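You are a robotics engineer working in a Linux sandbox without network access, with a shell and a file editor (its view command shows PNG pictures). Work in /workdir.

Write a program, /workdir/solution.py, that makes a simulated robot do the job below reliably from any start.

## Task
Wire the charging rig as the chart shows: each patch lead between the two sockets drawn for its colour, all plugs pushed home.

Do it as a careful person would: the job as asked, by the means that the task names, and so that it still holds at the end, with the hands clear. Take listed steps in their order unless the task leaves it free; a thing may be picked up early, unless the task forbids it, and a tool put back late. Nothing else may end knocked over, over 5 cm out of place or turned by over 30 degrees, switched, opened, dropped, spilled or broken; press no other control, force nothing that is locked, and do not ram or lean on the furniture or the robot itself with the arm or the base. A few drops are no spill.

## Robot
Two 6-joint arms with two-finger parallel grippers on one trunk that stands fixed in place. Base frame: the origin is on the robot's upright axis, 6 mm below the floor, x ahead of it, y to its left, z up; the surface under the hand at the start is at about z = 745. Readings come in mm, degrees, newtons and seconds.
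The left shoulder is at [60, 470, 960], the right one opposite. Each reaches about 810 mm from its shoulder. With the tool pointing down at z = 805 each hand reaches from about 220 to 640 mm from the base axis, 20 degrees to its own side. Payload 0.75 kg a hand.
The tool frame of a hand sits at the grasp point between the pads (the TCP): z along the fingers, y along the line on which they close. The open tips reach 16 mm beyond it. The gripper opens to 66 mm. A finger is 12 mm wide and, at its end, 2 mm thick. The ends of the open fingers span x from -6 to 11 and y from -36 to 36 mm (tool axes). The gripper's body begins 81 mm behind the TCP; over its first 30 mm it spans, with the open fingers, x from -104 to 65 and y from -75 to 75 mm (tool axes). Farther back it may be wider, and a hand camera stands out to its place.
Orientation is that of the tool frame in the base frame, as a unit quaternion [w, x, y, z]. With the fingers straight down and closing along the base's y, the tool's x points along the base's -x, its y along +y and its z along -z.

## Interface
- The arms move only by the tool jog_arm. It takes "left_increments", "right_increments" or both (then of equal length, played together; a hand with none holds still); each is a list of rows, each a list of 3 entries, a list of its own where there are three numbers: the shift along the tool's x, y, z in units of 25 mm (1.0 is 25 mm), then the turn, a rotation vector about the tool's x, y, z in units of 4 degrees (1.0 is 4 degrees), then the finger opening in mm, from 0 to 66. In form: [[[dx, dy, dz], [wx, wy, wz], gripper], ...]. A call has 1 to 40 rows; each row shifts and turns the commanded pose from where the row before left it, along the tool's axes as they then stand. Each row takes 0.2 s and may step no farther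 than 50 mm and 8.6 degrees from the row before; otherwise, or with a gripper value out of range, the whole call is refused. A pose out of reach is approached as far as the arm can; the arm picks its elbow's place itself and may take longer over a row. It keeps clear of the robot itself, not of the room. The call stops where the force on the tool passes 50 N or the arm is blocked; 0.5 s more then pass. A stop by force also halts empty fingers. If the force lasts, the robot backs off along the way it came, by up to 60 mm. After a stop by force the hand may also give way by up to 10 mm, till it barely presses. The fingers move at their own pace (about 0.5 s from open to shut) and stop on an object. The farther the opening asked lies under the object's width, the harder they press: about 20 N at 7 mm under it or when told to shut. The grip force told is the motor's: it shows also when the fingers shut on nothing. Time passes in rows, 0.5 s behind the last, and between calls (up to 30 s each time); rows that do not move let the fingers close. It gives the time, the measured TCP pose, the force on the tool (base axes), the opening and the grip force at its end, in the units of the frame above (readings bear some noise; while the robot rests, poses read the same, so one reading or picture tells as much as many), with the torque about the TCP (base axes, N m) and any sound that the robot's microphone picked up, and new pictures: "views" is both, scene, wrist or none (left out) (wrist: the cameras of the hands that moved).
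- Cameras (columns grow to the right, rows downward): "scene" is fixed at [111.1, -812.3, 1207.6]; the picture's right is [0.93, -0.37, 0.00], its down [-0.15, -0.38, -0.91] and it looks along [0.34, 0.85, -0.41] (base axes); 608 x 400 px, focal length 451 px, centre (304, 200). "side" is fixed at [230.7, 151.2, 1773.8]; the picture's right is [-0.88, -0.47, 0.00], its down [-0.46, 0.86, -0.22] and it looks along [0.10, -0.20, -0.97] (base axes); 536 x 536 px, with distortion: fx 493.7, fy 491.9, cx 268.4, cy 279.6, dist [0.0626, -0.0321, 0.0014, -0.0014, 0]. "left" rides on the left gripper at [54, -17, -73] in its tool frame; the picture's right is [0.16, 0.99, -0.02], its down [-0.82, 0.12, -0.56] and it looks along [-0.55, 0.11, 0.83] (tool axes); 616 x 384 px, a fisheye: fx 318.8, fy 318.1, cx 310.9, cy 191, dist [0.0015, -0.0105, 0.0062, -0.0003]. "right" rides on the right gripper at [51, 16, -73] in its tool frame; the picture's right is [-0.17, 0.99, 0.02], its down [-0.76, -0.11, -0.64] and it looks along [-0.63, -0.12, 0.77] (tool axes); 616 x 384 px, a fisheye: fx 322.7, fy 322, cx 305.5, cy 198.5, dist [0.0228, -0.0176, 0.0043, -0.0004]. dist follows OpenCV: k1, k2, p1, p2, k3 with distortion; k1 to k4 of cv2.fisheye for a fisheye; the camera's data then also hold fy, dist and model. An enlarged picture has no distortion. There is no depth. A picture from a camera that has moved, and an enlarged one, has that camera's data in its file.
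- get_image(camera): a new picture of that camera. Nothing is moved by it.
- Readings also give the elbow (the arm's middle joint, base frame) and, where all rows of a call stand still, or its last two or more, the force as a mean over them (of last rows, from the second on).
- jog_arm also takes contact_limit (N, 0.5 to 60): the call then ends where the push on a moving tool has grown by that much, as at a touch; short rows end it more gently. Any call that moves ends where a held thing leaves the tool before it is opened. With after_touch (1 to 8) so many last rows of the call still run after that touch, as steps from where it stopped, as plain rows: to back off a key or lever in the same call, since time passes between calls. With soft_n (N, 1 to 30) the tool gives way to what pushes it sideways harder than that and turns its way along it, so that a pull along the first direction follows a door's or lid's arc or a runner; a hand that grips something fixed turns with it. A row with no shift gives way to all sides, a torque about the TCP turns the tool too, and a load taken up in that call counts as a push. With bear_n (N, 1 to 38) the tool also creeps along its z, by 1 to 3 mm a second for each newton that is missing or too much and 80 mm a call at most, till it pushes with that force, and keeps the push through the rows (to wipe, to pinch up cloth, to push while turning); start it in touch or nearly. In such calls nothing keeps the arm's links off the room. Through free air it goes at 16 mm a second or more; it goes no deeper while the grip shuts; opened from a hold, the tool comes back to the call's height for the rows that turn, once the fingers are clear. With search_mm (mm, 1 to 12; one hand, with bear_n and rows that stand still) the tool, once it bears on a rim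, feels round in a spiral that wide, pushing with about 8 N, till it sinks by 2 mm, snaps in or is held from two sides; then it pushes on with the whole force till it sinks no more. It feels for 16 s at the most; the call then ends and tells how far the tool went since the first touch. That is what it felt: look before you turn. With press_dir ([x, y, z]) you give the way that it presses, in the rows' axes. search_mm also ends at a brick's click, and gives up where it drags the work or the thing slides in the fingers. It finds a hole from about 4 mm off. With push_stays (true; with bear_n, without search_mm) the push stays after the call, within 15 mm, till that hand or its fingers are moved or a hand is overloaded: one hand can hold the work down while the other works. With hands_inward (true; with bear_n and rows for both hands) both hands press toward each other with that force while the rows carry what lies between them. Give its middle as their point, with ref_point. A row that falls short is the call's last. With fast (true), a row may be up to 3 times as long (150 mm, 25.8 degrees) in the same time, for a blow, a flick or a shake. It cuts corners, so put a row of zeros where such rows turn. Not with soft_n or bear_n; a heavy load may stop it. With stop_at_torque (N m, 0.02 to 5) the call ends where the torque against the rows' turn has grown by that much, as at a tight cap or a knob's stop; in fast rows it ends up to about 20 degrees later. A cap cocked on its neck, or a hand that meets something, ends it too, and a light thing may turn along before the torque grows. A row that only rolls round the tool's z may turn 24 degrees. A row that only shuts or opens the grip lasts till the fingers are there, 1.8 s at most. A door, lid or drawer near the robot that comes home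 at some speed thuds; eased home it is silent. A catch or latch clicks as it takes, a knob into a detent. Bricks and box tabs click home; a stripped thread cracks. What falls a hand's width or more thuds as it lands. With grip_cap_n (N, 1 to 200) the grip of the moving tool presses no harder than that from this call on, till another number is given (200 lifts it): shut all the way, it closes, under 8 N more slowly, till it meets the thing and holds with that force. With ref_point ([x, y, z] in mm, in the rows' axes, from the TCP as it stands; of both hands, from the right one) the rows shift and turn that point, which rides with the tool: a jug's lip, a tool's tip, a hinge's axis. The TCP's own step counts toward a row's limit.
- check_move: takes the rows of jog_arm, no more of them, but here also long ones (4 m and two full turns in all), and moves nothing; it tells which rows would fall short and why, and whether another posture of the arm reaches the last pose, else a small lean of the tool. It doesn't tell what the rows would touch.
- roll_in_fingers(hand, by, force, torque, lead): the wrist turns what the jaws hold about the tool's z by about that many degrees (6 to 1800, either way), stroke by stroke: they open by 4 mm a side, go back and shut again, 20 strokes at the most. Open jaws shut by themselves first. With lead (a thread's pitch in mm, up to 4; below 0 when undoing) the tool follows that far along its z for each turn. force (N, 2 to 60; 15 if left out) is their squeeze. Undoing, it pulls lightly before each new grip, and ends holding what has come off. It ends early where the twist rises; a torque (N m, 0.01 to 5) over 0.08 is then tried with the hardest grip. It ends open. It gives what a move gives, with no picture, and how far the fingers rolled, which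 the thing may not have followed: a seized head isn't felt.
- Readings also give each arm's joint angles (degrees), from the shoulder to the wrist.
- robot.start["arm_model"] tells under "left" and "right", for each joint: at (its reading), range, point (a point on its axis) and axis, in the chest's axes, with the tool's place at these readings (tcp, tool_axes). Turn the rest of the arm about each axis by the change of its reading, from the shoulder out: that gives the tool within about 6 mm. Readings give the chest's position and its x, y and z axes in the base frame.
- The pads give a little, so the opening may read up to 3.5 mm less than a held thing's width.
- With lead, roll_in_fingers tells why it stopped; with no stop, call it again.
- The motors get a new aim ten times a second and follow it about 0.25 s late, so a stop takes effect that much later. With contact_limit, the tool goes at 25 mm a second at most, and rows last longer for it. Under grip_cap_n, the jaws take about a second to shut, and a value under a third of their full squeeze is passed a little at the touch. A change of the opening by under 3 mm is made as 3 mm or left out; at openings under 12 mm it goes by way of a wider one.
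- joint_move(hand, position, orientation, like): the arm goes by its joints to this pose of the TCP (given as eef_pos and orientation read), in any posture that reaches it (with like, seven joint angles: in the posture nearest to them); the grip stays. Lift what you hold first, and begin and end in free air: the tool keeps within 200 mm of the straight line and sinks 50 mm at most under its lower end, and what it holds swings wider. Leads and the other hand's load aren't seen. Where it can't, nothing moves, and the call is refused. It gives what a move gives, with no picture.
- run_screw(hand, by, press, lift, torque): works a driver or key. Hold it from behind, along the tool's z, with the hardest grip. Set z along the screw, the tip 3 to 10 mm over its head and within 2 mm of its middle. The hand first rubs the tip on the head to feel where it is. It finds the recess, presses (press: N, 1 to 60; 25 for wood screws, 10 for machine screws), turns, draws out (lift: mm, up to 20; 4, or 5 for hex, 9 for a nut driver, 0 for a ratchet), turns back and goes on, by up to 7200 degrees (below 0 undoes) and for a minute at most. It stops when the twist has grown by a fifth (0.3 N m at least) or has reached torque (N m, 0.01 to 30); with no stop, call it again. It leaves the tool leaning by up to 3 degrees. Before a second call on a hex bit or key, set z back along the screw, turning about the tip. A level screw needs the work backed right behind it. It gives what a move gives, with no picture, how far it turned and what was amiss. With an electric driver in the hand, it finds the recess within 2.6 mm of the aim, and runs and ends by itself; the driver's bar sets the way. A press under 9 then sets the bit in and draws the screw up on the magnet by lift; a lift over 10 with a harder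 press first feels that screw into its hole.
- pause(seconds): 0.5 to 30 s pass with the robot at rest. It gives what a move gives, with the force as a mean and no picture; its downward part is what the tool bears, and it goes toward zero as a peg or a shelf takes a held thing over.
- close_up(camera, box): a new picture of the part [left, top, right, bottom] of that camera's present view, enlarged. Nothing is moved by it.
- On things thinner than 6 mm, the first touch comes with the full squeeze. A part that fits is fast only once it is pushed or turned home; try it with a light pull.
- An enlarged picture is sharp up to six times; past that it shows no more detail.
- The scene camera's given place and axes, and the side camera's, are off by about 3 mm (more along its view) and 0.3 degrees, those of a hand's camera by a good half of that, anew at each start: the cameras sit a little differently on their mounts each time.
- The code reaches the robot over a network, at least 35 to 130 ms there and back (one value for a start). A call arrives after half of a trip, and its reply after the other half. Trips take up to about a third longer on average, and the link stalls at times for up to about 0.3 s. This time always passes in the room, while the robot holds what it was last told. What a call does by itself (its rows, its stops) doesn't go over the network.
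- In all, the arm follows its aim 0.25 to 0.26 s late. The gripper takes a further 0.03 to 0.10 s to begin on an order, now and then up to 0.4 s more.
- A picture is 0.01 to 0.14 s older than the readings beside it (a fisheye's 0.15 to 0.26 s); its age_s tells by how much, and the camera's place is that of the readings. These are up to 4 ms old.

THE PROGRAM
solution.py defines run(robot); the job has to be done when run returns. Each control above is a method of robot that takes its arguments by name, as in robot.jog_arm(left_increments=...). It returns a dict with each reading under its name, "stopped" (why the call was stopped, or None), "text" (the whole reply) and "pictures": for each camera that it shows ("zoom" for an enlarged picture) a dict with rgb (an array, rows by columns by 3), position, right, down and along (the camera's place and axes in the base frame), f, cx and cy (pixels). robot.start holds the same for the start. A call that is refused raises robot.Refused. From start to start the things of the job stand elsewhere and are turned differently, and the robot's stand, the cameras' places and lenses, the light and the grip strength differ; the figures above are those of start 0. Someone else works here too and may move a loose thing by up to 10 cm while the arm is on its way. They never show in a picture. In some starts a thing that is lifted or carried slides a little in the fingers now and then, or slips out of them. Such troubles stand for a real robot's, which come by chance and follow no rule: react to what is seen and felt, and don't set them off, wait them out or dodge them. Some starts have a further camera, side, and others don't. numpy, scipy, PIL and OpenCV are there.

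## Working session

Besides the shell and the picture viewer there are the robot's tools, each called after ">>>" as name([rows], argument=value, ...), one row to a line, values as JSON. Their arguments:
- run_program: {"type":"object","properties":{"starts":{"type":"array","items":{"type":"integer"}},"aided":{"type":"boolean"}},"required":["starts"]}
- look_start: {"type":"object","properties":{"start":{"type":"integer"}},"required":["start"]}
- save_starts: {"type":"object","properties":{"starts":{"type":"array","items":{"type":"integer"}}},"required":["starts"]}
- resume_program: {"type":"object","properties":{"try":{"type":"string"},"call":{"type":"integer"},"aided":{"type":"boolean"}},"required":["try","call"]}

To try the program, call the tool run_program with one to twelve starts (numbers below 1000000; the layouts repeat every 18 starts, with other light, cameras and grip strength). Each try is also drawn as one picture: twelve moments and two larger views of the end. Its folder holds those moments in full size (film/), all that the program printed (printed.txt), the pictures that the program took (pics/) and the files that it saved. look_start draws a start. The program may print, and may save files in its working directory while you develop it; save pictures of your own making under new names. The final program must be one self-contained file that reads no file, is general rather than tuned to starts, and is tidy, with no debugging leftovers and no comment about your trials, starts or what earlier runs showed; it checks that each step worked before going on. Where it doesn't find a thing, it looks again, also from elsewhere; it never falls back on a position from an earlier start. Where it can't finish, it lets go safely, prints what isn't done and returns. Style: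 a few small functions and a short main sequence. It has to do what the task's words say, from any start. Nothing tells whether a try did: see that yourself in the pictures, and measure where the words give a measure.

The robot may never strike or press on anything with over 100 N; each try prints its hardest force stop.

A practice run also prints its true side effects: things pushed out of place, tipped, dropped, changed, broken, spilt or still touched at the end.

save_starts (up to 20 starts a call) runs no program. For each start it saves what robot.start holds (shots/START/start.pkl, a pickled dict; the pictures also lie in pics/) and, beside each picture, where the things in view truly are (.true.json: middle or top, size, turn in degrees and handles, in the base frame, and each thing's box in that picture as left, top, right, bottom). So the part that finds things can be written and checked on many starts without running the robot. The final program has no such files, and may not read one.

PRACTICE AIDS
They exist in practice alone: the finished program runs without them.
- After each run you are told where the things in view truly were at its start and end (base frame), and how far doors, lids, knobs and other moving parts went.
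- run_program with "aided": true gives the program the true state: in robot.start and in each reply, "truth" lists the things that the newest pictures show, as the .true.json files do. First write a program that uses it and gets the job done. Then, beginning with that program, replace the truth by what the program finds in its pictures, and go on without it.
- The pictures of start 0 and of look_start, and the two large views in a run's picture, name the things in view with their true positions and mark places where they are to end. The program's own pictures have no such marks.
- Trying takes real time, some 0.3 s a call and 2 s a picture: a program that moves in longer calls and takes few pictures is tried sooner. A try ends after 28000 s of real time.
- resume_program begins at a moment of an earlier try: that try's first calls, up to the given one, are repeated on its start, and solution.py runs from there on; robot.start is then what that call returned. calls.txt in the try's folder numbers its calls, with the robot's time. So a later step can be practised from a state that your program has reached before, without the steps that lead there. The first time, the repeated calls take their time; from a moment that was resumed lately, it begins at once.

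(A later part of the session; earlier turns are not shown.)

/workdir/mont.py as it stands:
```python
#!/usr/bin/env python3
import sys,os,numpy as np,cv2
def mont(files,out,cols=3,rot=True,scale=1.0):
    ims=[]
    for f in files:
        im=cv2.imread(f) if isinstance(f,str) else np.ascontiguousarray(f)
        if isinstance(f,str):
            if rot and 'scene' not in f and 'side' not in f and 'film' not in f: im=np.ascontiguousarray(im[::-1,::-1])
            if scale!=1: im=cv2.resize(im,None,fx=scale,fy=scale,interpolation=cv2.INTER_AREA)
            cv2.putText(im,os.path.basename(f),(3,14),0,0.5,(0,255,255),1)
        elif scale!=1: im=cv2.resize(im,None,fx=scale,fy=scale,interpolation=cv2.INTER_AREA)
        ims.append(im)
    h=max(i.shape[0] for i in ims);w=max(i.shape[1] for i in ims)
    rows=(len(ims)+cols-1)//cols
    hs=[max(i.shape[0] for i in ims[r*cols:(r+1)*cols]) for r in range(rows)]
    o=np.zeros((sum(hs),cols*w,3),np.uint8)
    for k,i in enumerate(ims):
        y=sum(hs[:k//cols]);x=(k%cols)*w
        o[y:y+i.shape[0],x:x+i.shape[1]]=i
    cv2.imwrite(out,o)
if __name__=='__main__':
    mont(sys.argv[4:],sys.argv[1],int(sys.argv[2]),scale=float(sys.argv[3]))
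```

```bash
cd /workdir; cat sfm.py; cat fit1.py; ls runs; ls shots; ls tmp
```

```text
from dev import *
import sys,scipy.sparse as sp
s=sys.argv[1]
L=pickle.load(open(f'runs/003_start{s}/log.pkl','rb'))
V=[(h,r) for h,c,r in L if h in('left','right') and h in r.get('pictures',{})]
masks={}
for h in('left','right'):
    st=np.array([r['pictures'][h]['rgb'].max(2) for hh,r in V if hh==h])
    m=(np.percentile(st,88,axis=0)>75).astype(np.uint8);masks[h]=cv2.erode(m,np.ones((9,9),np.uint8))
sift=cv2.SIFT_create(contrastThreshold=0.02)
# warp each picture onto a virtual upright camera that looks along +x
F=[];Rv=np.array([[0,-1,0],[0,0,-1],[1,0,0.]]).T;f=450;W,H=1500,1000;cy=330
g=np.stack(np.meshgrid((np.arange(W)-W/2)/f,(np.arange(H)-cy)/f),-1);D=np.concatenate([g,np.ones((H,W,1))],-1)@Rv.T
for h,r in V:
    p=r['pictures'][h];uv=projc(p,D@camR(p)).astype(np.float32)
    im=cv2.remap((np.sqrt(p['rgb'].mean(2)/255)*255).astype(np.uint8),uv,None,cv2.INTER_CUBIC);m=cv2.erode(cv2.remap(masks[h],uv,None,cv2.INTER_NEAREST),np.ones((15,15),np.uint8))
    k,d=sift.detectAndCompute(im,m)
    ok=[i for i in range(len(k)) if k[i].size<16]
    P=np.array([k[i].pt for i in ok])-0.25;d=d[ok]
    ray=np.c_[(P-[W/2,cy])/f,np.ones(len(P))]@Rv.T@camR(p);ray/=np.linalg.norm(ray,axis=1)[:,None]
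    F.append((ray,d))
bf=cv2.BFMatcher();par={}
def find(a):
    while par.setdefault(a,a)!=a: a=par[a]
    return a
Cs=np.array([r['pictures'][h]['position'] for h,r in V]);Rs=np.array([camR(r['pictures'][h]) for h,r in V])
for i in range(len(V)):
  for j in range(i):
    if np.linalg.norm(Cs[i]-Cs[j])>160: continue
    m=[a for a,b in bf.knnMatch(F[i][1],F[j][1],2) if a.distance<.65*b.distance]
    if len(m)<15: continue
    a=F[i][0][[x.queryIdx for x in m]]@Rs[i].T@Rv;b=F[j][0][[x.trainIdx for x in m]]@Rs[j].T@Rv
    E,inl=cv2.findEssentialMat(a[:,:2]/a[:,2:],b[:,:2]/b[:,2:],np.eye(3),cv2.RANSAC,.999,.003)
    if inl.sum()<12: continue
    for x,o in zip(m,inl):
        if o: par[find((i,x.queryIdx))]=find((j,x.trainIdx))
T={}
for a in list(par): T.setdefault(find(a),[]).append(a)
T=[t for t in T.values() if len(t)>=4 and len({i for i,_ in t})==len(t)]
def tri(t,Cs,Rs):
    A=0;b=0
    for i,k in t:
        d=Rs[i]@F[i][0][k];M=np.eye(3)-np.outer(d,d);A=A+M;b=b+M@Cs[i]
    return np.linalg.solve(A+1e-9*np.eye(3),b)
X=np.array([tri(t,Cs,Rs) for t in T]);ok=(X[:,0]>420)&(X[:,0]<1100);T=[t for t,o in zip(T,ok) if o];X=X[ok]
ci=np.array([i for t in T for i,k in t]);pi=np.array([n for n,t in enumerate(T) for _ in t]);ob=np.array([F[i][0][k] for t in T for i,k in t])
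n=len(V);print(len(T),len(ci))
C=Cs.copy();R=Rs.copy()
def skew(v):
    o=np.zeros(v.shape+(3,));o[...,0,1]=-v[...,2];o[...,0,2]=v[...,1];o[...,1,2]=-v[...,0];return o-np.swapaxes(o,-1,-2)
from scipy.sparse.linalg import spsolve
for it in range(60):
    d=X[pi]-C[ci];r=np.linalg.norm(d,axis=1);u=d/r[:,None];o=np.einsum('nij,nj->ni',R[ci],ob)
    e=(u-o)*320;en=np.linalg.norm(e,axis=1);c=max(.5,20*.8**it);w=1/np.sqrt(1+(en/c)**2)/(c*.7)
    JX=(np.eye(3)-u[:,:,None]*u[:,None])/r[:,None,None]*320
    Jb=np.concatenate([-JX,skew(o)*320,JX],2)*w[:,None,None]
    cols=np.concatenate([ci[:,None]*6+np.arange(6),6*n+pi[:,None]*3+np.arange(3)],1)
    J=sp.csr_matrix((Jb.ravel(),(np.repeat(np.arange(3*len(ci)),9),np.repeat(cols[:,None],3,1).ravel())),shape=(3*len(ci),6*n+3*len(T)))
    pw=np.r_[np.tile([1/6]*3+[1/.06]*3,n),np.zeros(3*len(T))]**2
    pe=np.r_[np.c_[C-Cs,Rot.from_matrix(R@Rs.transpose(0,2,1)).as_rotvec()].ravel(),np.zeros(3*len(T))]
    dx=spsolve((J.T@J+sp.diags(pw+1e-4)).tocsc(),-J.T@(e*w[:,None]).ravel()-pw*pe)
    dc=dx[:6*n].reshape(n,6);C+=dc[:,:3];R=Rot.from_rotvec(dc[:,3:]).as_matrix()@R;X+=dx[6*n:].reshape(-1,3)
print(np.median(en),(en<1).mean())
out=[]
for i,(h,r) in enumerate(V):
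    P,M=pose(r,h);Dm=R[i]@Rs[i].T;Pt=C[i]+Dm@(P-Cs[i]);ni=((ci==i)&(en<1)).sum()
    out.append(dict(h=h,r=r,C=C[i],R=R[i],P=Pt,M=Dm@M,n=ni))
    print(i,h,ni,'dTCP',Pt-P,'rot base',np.degrees(Rot.from_matrix(Dm).as_rotvec()),'tool',M.T@(Pt-P),M.T@np.degrees(Rot.from_matrix(Dm).as_rotvec()))
good=np.array([np.median(en[pi==k])<.6 for k in range(len(T))])
pickle.dump((out,X[good],masks,L[0][2]),open(f'tmp/sfm{s}.pkl','wb'))
from dev import *
for s in (5,8,11):
    out,X,masks,st=pickle.load(open(f'tmp/sfm{s}.pkl','rb'))
    for h in('left','right'):
        K=Kin(st,h);O=[o for o in out if o['h']==h and o['n']>55 and abs(o['r'][h+'_ft_force'][0])<15]
        A=[];b=[];qe=[];Q=[]
        for o in O:
            P,M=pose(o['r'],h);q0=joints(o['r'],h);q=K.ik(P,M,q0);qe.append(np.degrees(q-q0));_,_,J=K.fk(q);Q.append(q)
            e=np.r_[o['P']-P,Rot.from_matrix(o['M']@M.T).as_rotvec()]
            Tl=np.block([[M,0*M],[0*M,M*np.pi/180]])
            d=P-[450,0,850]
            B=np.block([[np.eye(3),-np.array([[0,-d[2],d[1]],[d[2],0,-d[0]],[-d[1],d[0],0]])*np.pi/180,d[:,None]/100],[np.zeros((3,3)),np.eye(3)*np.pi/180,np.zeros((3,1))]])
            g=J[2]/300
            A.append(np.hstack([J*np.pi/180,Tl,B,-J*g*np.pi/180,J*(q-np.radians([45,30,90,-10,50,45]))/100]));b.append(e)
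        W=np.array([1,1,1,200,200,200.]);A=np.array(A);b=np.array(b)
        print(s,h,len(O),'ik-q rms',np.std(qe,0))
        for name,pr in (('tool rot+shift',[1e-3]*6+[1e-3]*3+[3]*3+[5]*3+[1e-3]*4+[1e-3]*12),('joint',[3]*6+[1e-3]*6+[5]*3+[.5]*3+[1]+[1e-3]*12),('joint+tool',[3]*6+[3]*6+[5]*3+[.5]*3+[1]+[1e-3]*12),('+flex',[3]*6+[3]*6+[5]*3+[.5]*3+[1]+[1]*6+[1e-3]*6),('+gain',[3]*6+[3]*6+[5]*3+[.5]*3+[1]+[1]*6+[2]*6)):
            AA=(A*W[:,None]).reshape(-1,A.shape[2]);x=np.linalg.solve(AA.T@AA+np.diag(.5/np.array(pr)**2),AA.T@(b*W).ravel())
            res=b-A@x;print('   ',name,np.r_[res[:,:3].std(0),np.degrees(res[:,3:]).std(0)], x[:12] if name!='+flex' else x[:25])
        if s==5:
            for o,q,r in zip(O,Q,res): print(np.degrees(np.linalg.solve(K.fk(q)[2],r)),r[:3],o['r'][h+'_ft_force'])
002_start0
003_start11
003_start5
003_start8
004_start0
006_start0
007_start0
0
1
10
108
11
12
126
13
14
144
15
16
17
18
19
2
20
21
22
23
3
36
37
38
4
5
54
55
6
7
72
8
9
90
left0.png
left1.png
left2.png
m.png
right0.png
right1.png
right2.png
scene0.png
scene1.png
scene2.png
sfm11.pkl
sfm11.txt
sfm5.pkl
sfm8.pkl
sfm8.txt
side0.png
side1.png
side2.png
```

```bash
cd /workdir; ls runs/007_start0/pics | head -100 | tr '\n' ' '; python mont.py tmp/m.png 2 1 start0/pics/000_scene.png start0/pics/000_side.png start0/pics/000_left.png start0/pics/000_right.png; python mont.py tmp/m2.png 2 1 runs/007_start0/pics/049_zoom.png runs/007_start0/pics/053_zoom.png
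```

```text
000_left.json 000_left.png 000_right.json 000_right.png 000_scene.json 000_scene.png 000_side.json 000_side.png 004_zoom.json 004_zoom.png 006_zoom.json 006_zoom.png 009_zoom.json 009_zoom.png 010_zoom.json 010_zoom.png 048_left.json 048_left.png 049_zoom.json 049_zoom.png 052_left.json 052_left.png 053_zoom.json 053_zoom.png 057_left.json 057_left.png 058_left.json 058_left.png 059_left.json 059_left.png 061_left.json 061_left.png 062_left.json 062_left.png 
```

View /workdir/tmp/m.png

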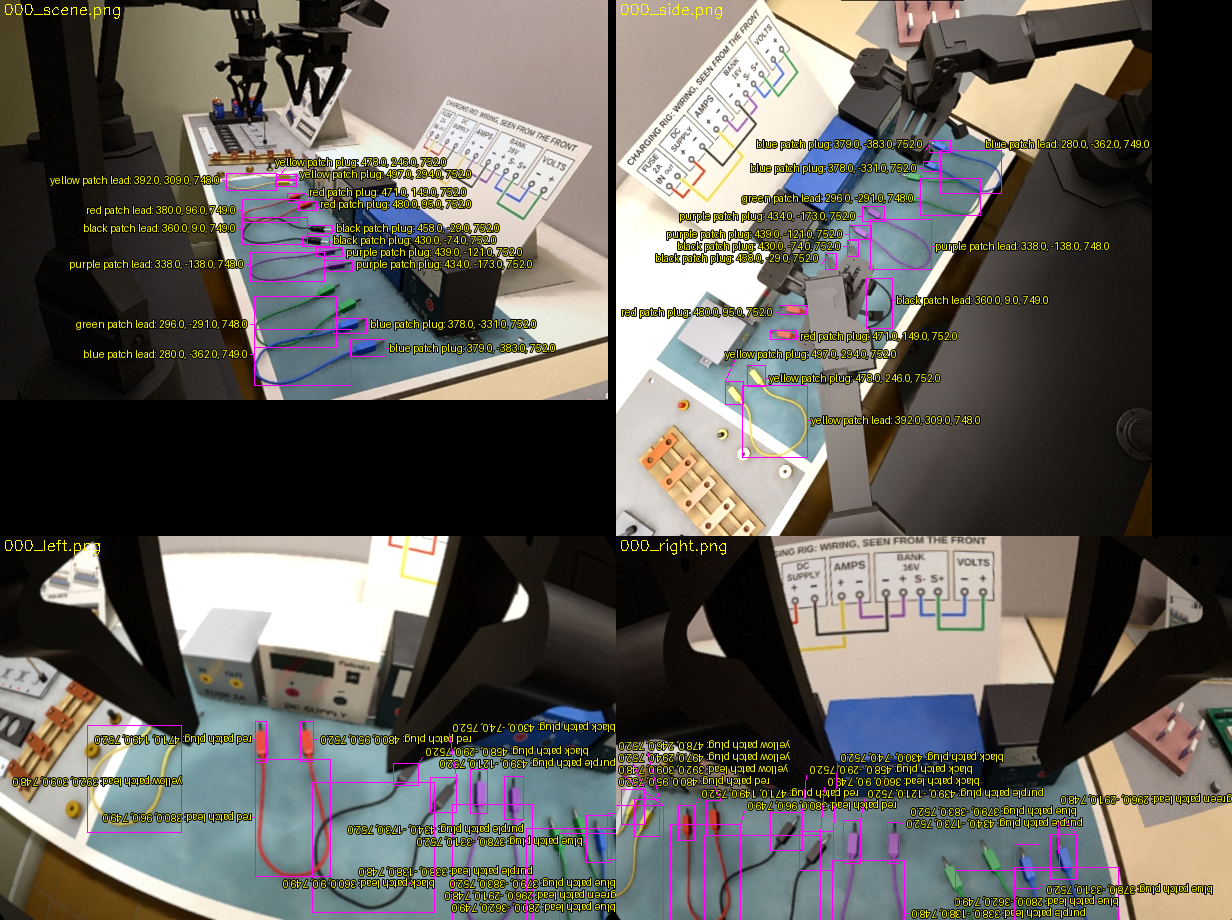

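View /workdir/tmp/m2.png

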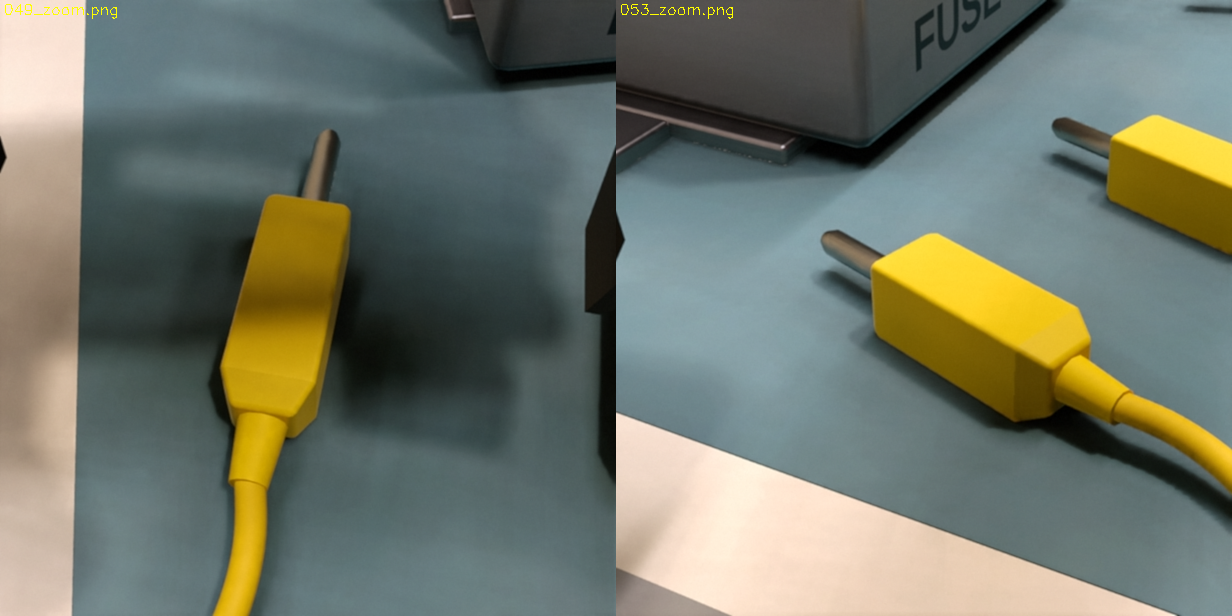

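```bash
cd /workdir; ls runs/003_start5/pics | grep png | tr '\n' ' '; python - <<'E'
from dev import *
L=pickle.load(open('runs/003_start5/log.pkl','rb'))
for i,(h,c,r) in enumerate(L):
    if c is not None:
        print(i,h,c[0],Rot.from_matrix(c[1]@np.diag([-1.,1,-1])).as_euler('ZXY',degrees=True), r['t'])
print(L[1][2].keys()); print({k:v for k,v in L[1][2]['pictures'].get('left',{}).items() if k!='rgb'})
print(L[2][2]['text'])
E
```

```text
000_left.png 000_right.png 000_scene.png 000_side.png 002_left.png 004_left.png 005_left.png 007_left.png 008_left.png 009_left.png 011_left.png 012_left.png 013_left.png 015_left.png 016_left.png 017_left.png 019_left.png 020_left.png 022_left.png 023_left.png 024_left.png 026_left.png 027_left.png 028_left.png 030_left.png 031_left.png 032_left.png 034_left.png 035_left.png 036_left.png 038_left.png 039_left.png 041_left.png 042_left.png 045_right.png 046_right.png 048_right.png 049_right.png 050_right.png 052_right.png 053_right.png 054_right.png 056_right.png 057_right.png 059_right.png 060_right.png 061_right.png 063_right.png 064_right.png 065_right.png 067_right.png 068_right.png 069_right.png 071_right.png 072_right.png 073_right.png 075_right.png 076_right.png 077_right.png 079_right.png 080_right.png 081_right.png 082_right.png 084_right.png 086_scene.png 087_side.png 1 right [ 350. -450. 1000.] [ -0.   0. -10.] 3.6
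2 left [411.53 127.62 818.76] [17.24 -0.77 -9.98] 6.6
3 left [443.97 228.7  849.1 ] [-33.87   0.38 -24.11] 9.6
4 left [424.26  69.35 814.71] [-4.6  -0.97 -4.29] 12.0
5 left [460.03  28.94 831.48] [-11.23   4.81 -15.53] 13.8
6 left [443.3  271.56 813.12] [-23.54   4.7   -5.14] 16.8
7 left [449.88 128.98 813.9 ] [  8.58   4.17 -19.62] 19.2
8 left [436.75 -23.5  808.21] [-19.52   3.53 -20.52] 21.6
9 left [467.19 153.57 831.21] [ -6.01   2.53 -16.35] 24.2
10 left [454.66  11.17 815.49] [14.99  3.02 -6.13] 26.1
11 left [468.42  25.06 809.79] [ 18.    -0.28 -28.05] 28.1
12 left [451.66  51.53 795.18] [  9.61  -2.18 -26.74] 29.7
13 left [464.4   32.7  876.72] [22.74 -0.18 -4.82] 31.9
14 left [447.16 250.14 805.57] [-35.09   4.19 -21.55] 35.3
15 left [452.83 228.42 906.26] [-22.95  -2.88 -24.59] 37.3
16 left [466.04 229.84 796.57] [-27.08  -1.83 -12.  ] 39.3
17 left [431.7  185.06 821.43] [-32.77  -0.79  -8.4 ] 41.1
18 left [430.43  -2.27 810.83] [ 12.57  -0.69 -20.92] 43.9
19 left [464.82 241.38 875.86] [-18.79  -3.04 -17.4 ] 46.9
20 left [420.55 282.6  801.08] [-34.28   2.63  -8.25] 48.9
21 left [430.1  187.16 815.44] [-12.12  -0.44 -21.28] 51.1
22 left [458.12 151.52 815.99] [-13.13  -1.32 -14.35] 52.7
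23 left [422.7   -1.05 824.39] [ -8.05   0.77 -10.02] 55.1
24 left [463.29 274.77 814.37] [  0.42   4.18 -19.1 ] 58.3
25 left [406.17 184.51 860.04] [-8.61 -3.67 -6.81] 60.3
26 left [423.6  125.77 814.63] [  8.34  -3.51 -16.82] 62.4
27 left [423.62 272.62 848.2 ] [ 4.91  2.34 -3.98] 64.7
28 left [418.55  23.94 804.81] [ 17.06   4.75 -12.48] 67.7
29 left [441.72 163.92 883.23] [-16.56   4.41 -12.66] 70.2
30 left [460.66  28.22 819.71] [ -7.23  -1.19 -20.53] 72.5
31 left [401.34  85.91 860.46] [ -3.43  -2.15 -31.09] 74.5
32 left [ 350.  450. 1000.] [ -0.   0. -10.] 78.5
33 right [ 416.74 -155.6   806.07] [29.22 -1.96 -0.54] 82.1
34 right [ 467.92 -235.85  831.46] [ 18.27   1.3  -25.79] 84.3
35 right [402.12 -32.23 814.02] [  0.14  -0.23 -11.9 ] 87.1
36 right [444.96  42.99 826.7 ] [ -6.57   1.05 -25.33] 88.9
37 right [ 448.15 -191.77  813.31] [  0.16  -2.49 -25.05] 91.8
38 right [443.2   59.77 915.54] [ 11.9    1.12 -16.94] 94.4
39 right [453.98  72.99 799.67] [ 1.07  4.52 -5.07] 95.2
40 right [411.52  34.44 861.24] [10.34 -3.66 -8.84] 97.1
41 right [415.34  69.12 799.37] [ -0.42   4.57 -14.43] 98.9
42 right [ 453.73 -221.5   895.59] [ 29.52  -4.77 -30.04] 102.3
43 right [407.49  46.04 804.01] [ 3.87 -2.36 -8.33] 105.5
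44 right [459.28  -8.43 811.73] [  9.15  -4.66 -19.41] 107.3
45 right [412.51 -53.6  812.13] [-1.85 -4.18 -0.63] 109.3
46 right [437.06  14.57 849.76] [ 19.69  -4.79 -10.13] 111.5
47 right [ 407.44 -180.56  796.55] [ 33.38  -1.62 -24.11] 114.1
48 right [427.14  41.54 846.41] [ 17.84  -4.18 -13.4 ] 116.9
49 right [ 409.34 -212.74  810.56] [ -7.51  -4.08 -14.91] 119.9
50 right [ 402.57 -118.33  873.97] [ 22.48   4.15 -25.18] 122.3
51 right [ 413.1  -130.66  812.32] [-16.08   4.64  -2.1 ] 125.1
52 right [ 427.95 -122.8   913.63] [20.09 -3.34 -2.09] 127.7
53 right [444.59  -4.85 808.76] [  1.38   0.76 -13.58] 130.1
54 right [ 467.   -225.5   854.97] [ -9.74   0.6  -12.34] 132.9
55 right [ 431.94 -114.67  801.25] [ 29.28   0.85 -20.76] 135.5
56 right [416.91  62.94 806.26] [-20.06  -4.97 -31.48] 138.5
57 right [451.2  -33.24 796.46] [-19.82  -4.2   -2.19] 140.7
58 right [464.44  -3.14 869.16] [-10.29   3.24  -9.06] 142.5
59 right [ 464.51 -154.87  798.17] [25.5   1.27 -5.69] 145.1
60 right [439.52  20.88 829.22] [  1.26   0.41 -15.33] 147.7
61 right [422.23  15.62 814.46] [ 21.04  -1.96 -16.48] 149.7
62 right [430.1   28.03 858.22] [  5.94  -4.63 -15.95] 151.5
63 right [ 350. -450. 1000.] [ -0.   0. -10.] 156.1
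dict_keys(['stopped', 'text', 't', 'left_eef_pos', 'left_orientation', 'left_ft_force', 'left_mean force', 'left_ft_torque', 'left_opening', 'left_grip_force', 'left_joint angles', 'left_elbow', 'right_eef_pos', 'right_orientation', 'right_ft_force', 'right_mean force', 'right_ft_torque', 'right_opening', 'right_grip_force', 'right_joint angles', 'right_elbow', "right joints allow a turn about the tool's z of", 'chest position', 'chest axes', 'truth', 'pictures'])
{}
t: 6.6
left_eef_pos: [408.4, 126.9, 821.6]
left_orientation: [0.086, -0.146, 0.985, 0.006]
left_ft_force: [-4.0, 4.6, 2.5]
left_mean force: [-4.79, 4.83, 1.81]
left_ft_torque: [0.13, 0.1, 0.05]
left_opening: 66.1
left_grip_force: 0.0
left_joint angles: [48.0, 33.7, 0.0, 88.0, -10.6, 53.8, 70.8]
left_elbow: [204.0, 308.9, 1175.9]
right_eef_pos: [350.9, -449.9, 997.0]
right_orientation: [0.079, -0.001, 0.997, 0.006]
right_ft_force: [5.6, 1.6, 2.2]
right_mean force: [6.36, 1.17, 1.86]
right_ft_torque: [-0.05, 0.23, -0.02]
right_opening: 66.1
right_grip_force: 0.0
right_joint angles: [3.9, -17.1, 0.0, 120.6, 0.1, 67.6, 3.7]
right_elbow: [29.0, -472.1, 1264.1]
left joints allow a turn about the tool's z of: [240.0, -100.0]
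chest position: [-0.1, 0.1, 959.8]
chest axes: [[1.0, 0.0, 0.0], [0.0, 1.0, 0.0], [0.0, 0.0, 1.0]]
```

```bash
cd /workdir; cd runs/003_start5/pics; python /workdir/mont.py /workdir/tmp/m.png 3 0.9 002_left.png 019_left.png 034_left.png 042_left.png 046_right.png 052_right.png 057_right.png 068_right.png 071_right.png
```

```text
(no output)
```

View /workdir/tmp/m.png

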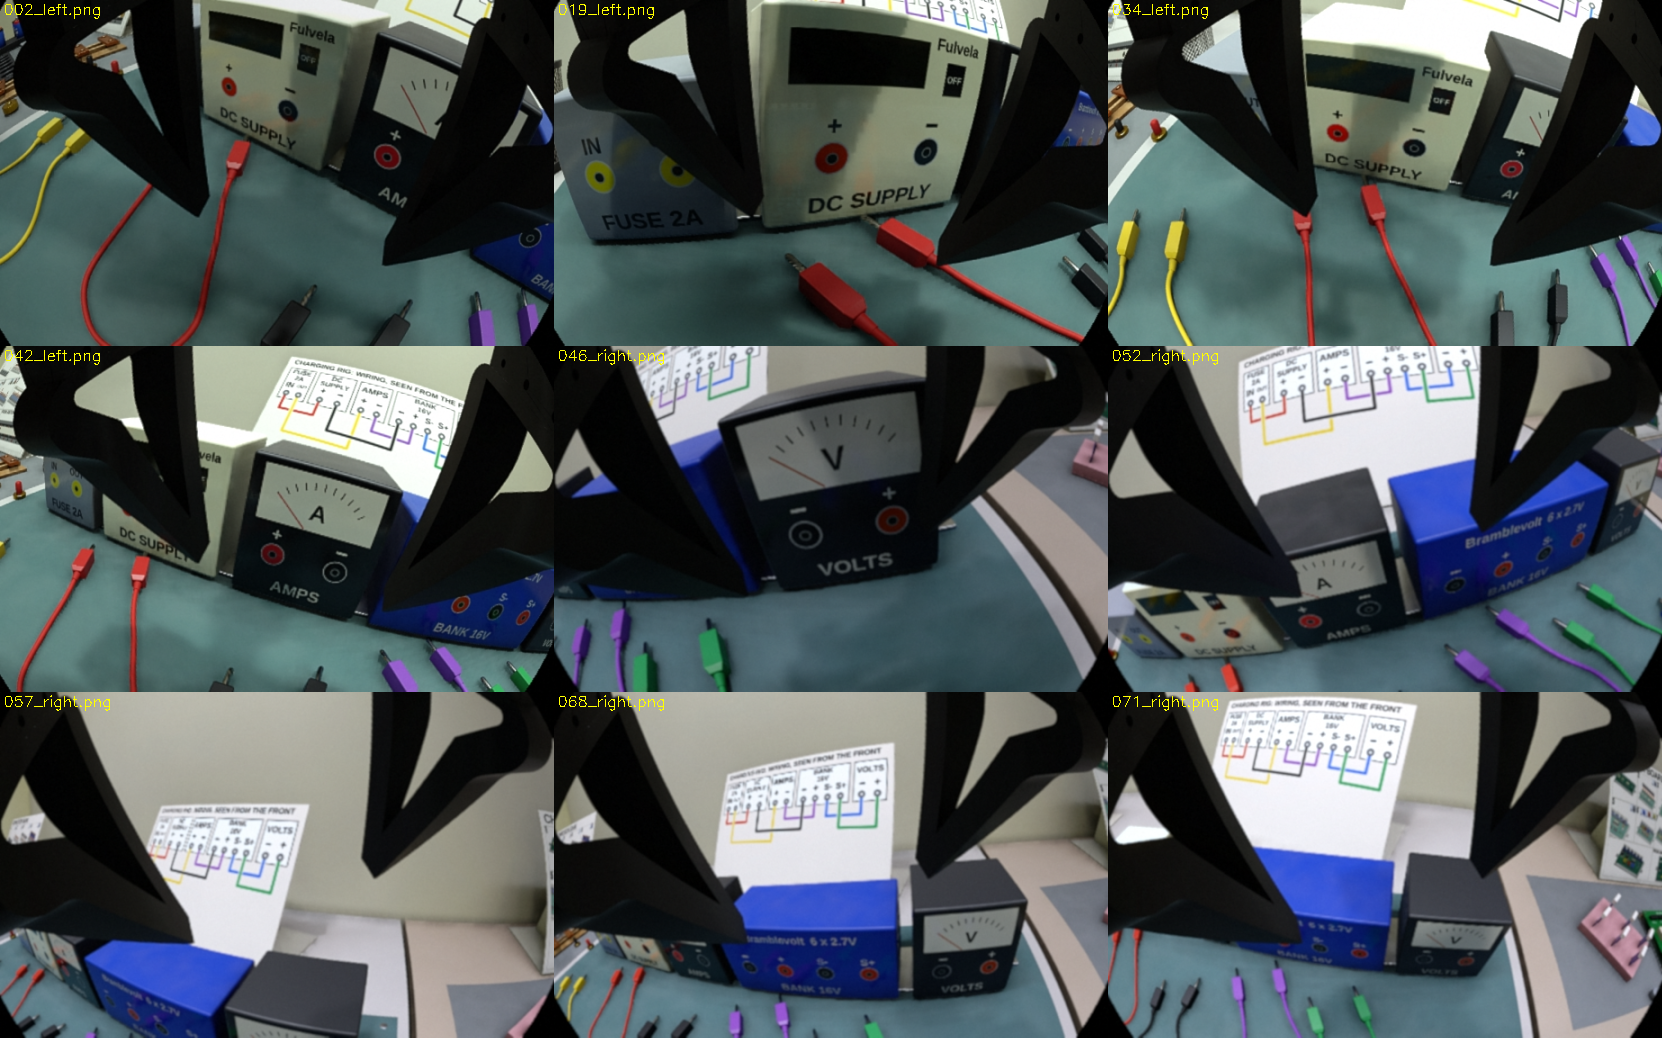

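```bash
cd /workdir; python - <<'E'
from dev import *
st=pickle.load(open('shots/0/start.pkl','rb'))
print(st['arm_model'])
print({k:v for k,v in st['pictures']['left'].items() if k!='rgb'})
np.set_printoptions(precision=6)
print(st['pictures']['left']['position'],st['pictures']['left']['right'],st['left_orientation'],st['left_eef_pos'],st['left_joint angles'])
E
cat runs/007_start0/pics/049_zoom.json; head -12 runs/007_start0/calls.txt
```

```text
{'left': {'at': [53.76, 25.9, 0.0, 64.58, -0.02, 90.34, 53.66], 'range': [[-175.0, 175.0], [-104.0, 70.0], [0.0, 0.0], [2.0, 178.0], [-175.0, 175.0], [-105.0, 126.0], [-175.0, 175.0]], 'point': [[60.0, 470.0, -48.0], [60.0, 470.0, 0.0], [60.0, 470.0, 0.0], [169.1, 321.1, 243.9], [287.3, 159.8, 242.2], [346.5, 79.1, 241.4], [345.6, 80.4, 136.6]], 'axis': [[0.0, 0.0, -1.0], [0.8066, 0.5911, 0.0], [0.0, 0.0, 0.0], [0.8066, 0.5911, 0.0], [-0.5911, 0.8065, 0.0083], [0.8066, 0.5911, 0.0004], [0.0081, -0.0118, 0.9999]], 'slides': [False, False, False, False, False, False, False], 'tcp': [344.9, 81.5, 41.6], 'tool_axes': [[-1.0, 0.0009, 0.0073], [0.001, 0.9999, 0.0118], [-0.0073, 0.0118, -0.9999]]}, 'right': {'at': [40.34, 6.69, 0.0, 79.82, 0.09, 94.03, 40.26], 'range': [[-175.0, 175.0], [-104.0, 70.0], [0.0, 0.0], [2.0, 178.0], [-175.0, 175.0], [-105.0, 126.0], [-175.0, 175.0]], 'point': [[60.0, -470.0, -48.1], [60.0, -470.0, 0.0], [60.0, -470.0, 0.0], [131.7, -409.1, 291.0], [283.9, -279.9, 303.2], [360.0, -215.3, 309.3], [359.1, -215.8, 204.5]], 'axis': [[0.0, 0.0, 1.0], [-0.6473, 0.7622, 0.0], [0.0, 0.0, 0.0], [-0.6473, 0.7622, 0.0], [0.7608, 0.6461, 0.0609], [-0.6474, 0.7622, 0.0015], [-0.0082, -0.005, -1.0]], 'slides': [False, False, False, False, False, False, False], 'tcp': [358.4, -216.3, 109.6], 'tool_axes': [[-1.0, -0.0006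, 0.0074], [-0.0006, 1.0, -0.005], [-0.0074, -0.005, -1.0]]}}
{'position': array([ 292.1,   64.5, 1073.5]), 'right': array([-0.16,  0.99,  0.04]), 'down': array([0.82, 0.11, 0.56]), 'along': array([ 0.55,  0.12, -0.83]), 'f': 318.8, 'cx': 310.9, 'cy': 191.0, 'fy': 318.1, 'dist': array([ 0.  , -0.01,  0.01, -0.  ]), 'model': 'fisheye', 'age_s': 0.219}
[ 292.1   64.5 1073.5] [-0.1609  0.9863  0.0357] [-0.004, 0.001, 1.0, 0.006] [344.9, 81.3, 1001.6] [53.8, 25.9, 0.0, 64.6, 0.0, 90.3, 53.7]
{"position": [436.6, 302.9, 866.5], "right": [0.2115, 0.9773, 0.007], "down": [0.8016, -0.1775, 0.5709], "along": [0.5591, -0.1152, -0.8211], "f": 957.5, "cx": 281.3, "cy": 440.2, "age_s": 0.229}1 3.2 s jog_arm
2 6.0 s jog_arm
3 6.0 s close_up
4 7.6 s jog_arm
5 7.7 s close_up
6 11.7 s jog_arm
7 11.8 s close_up
8 11.8 s close_up
9 14.5 s jog_arm
10 17.3 s jog_arm
11 18.1 s jog_arm
12 21.7 s jog_arm
```

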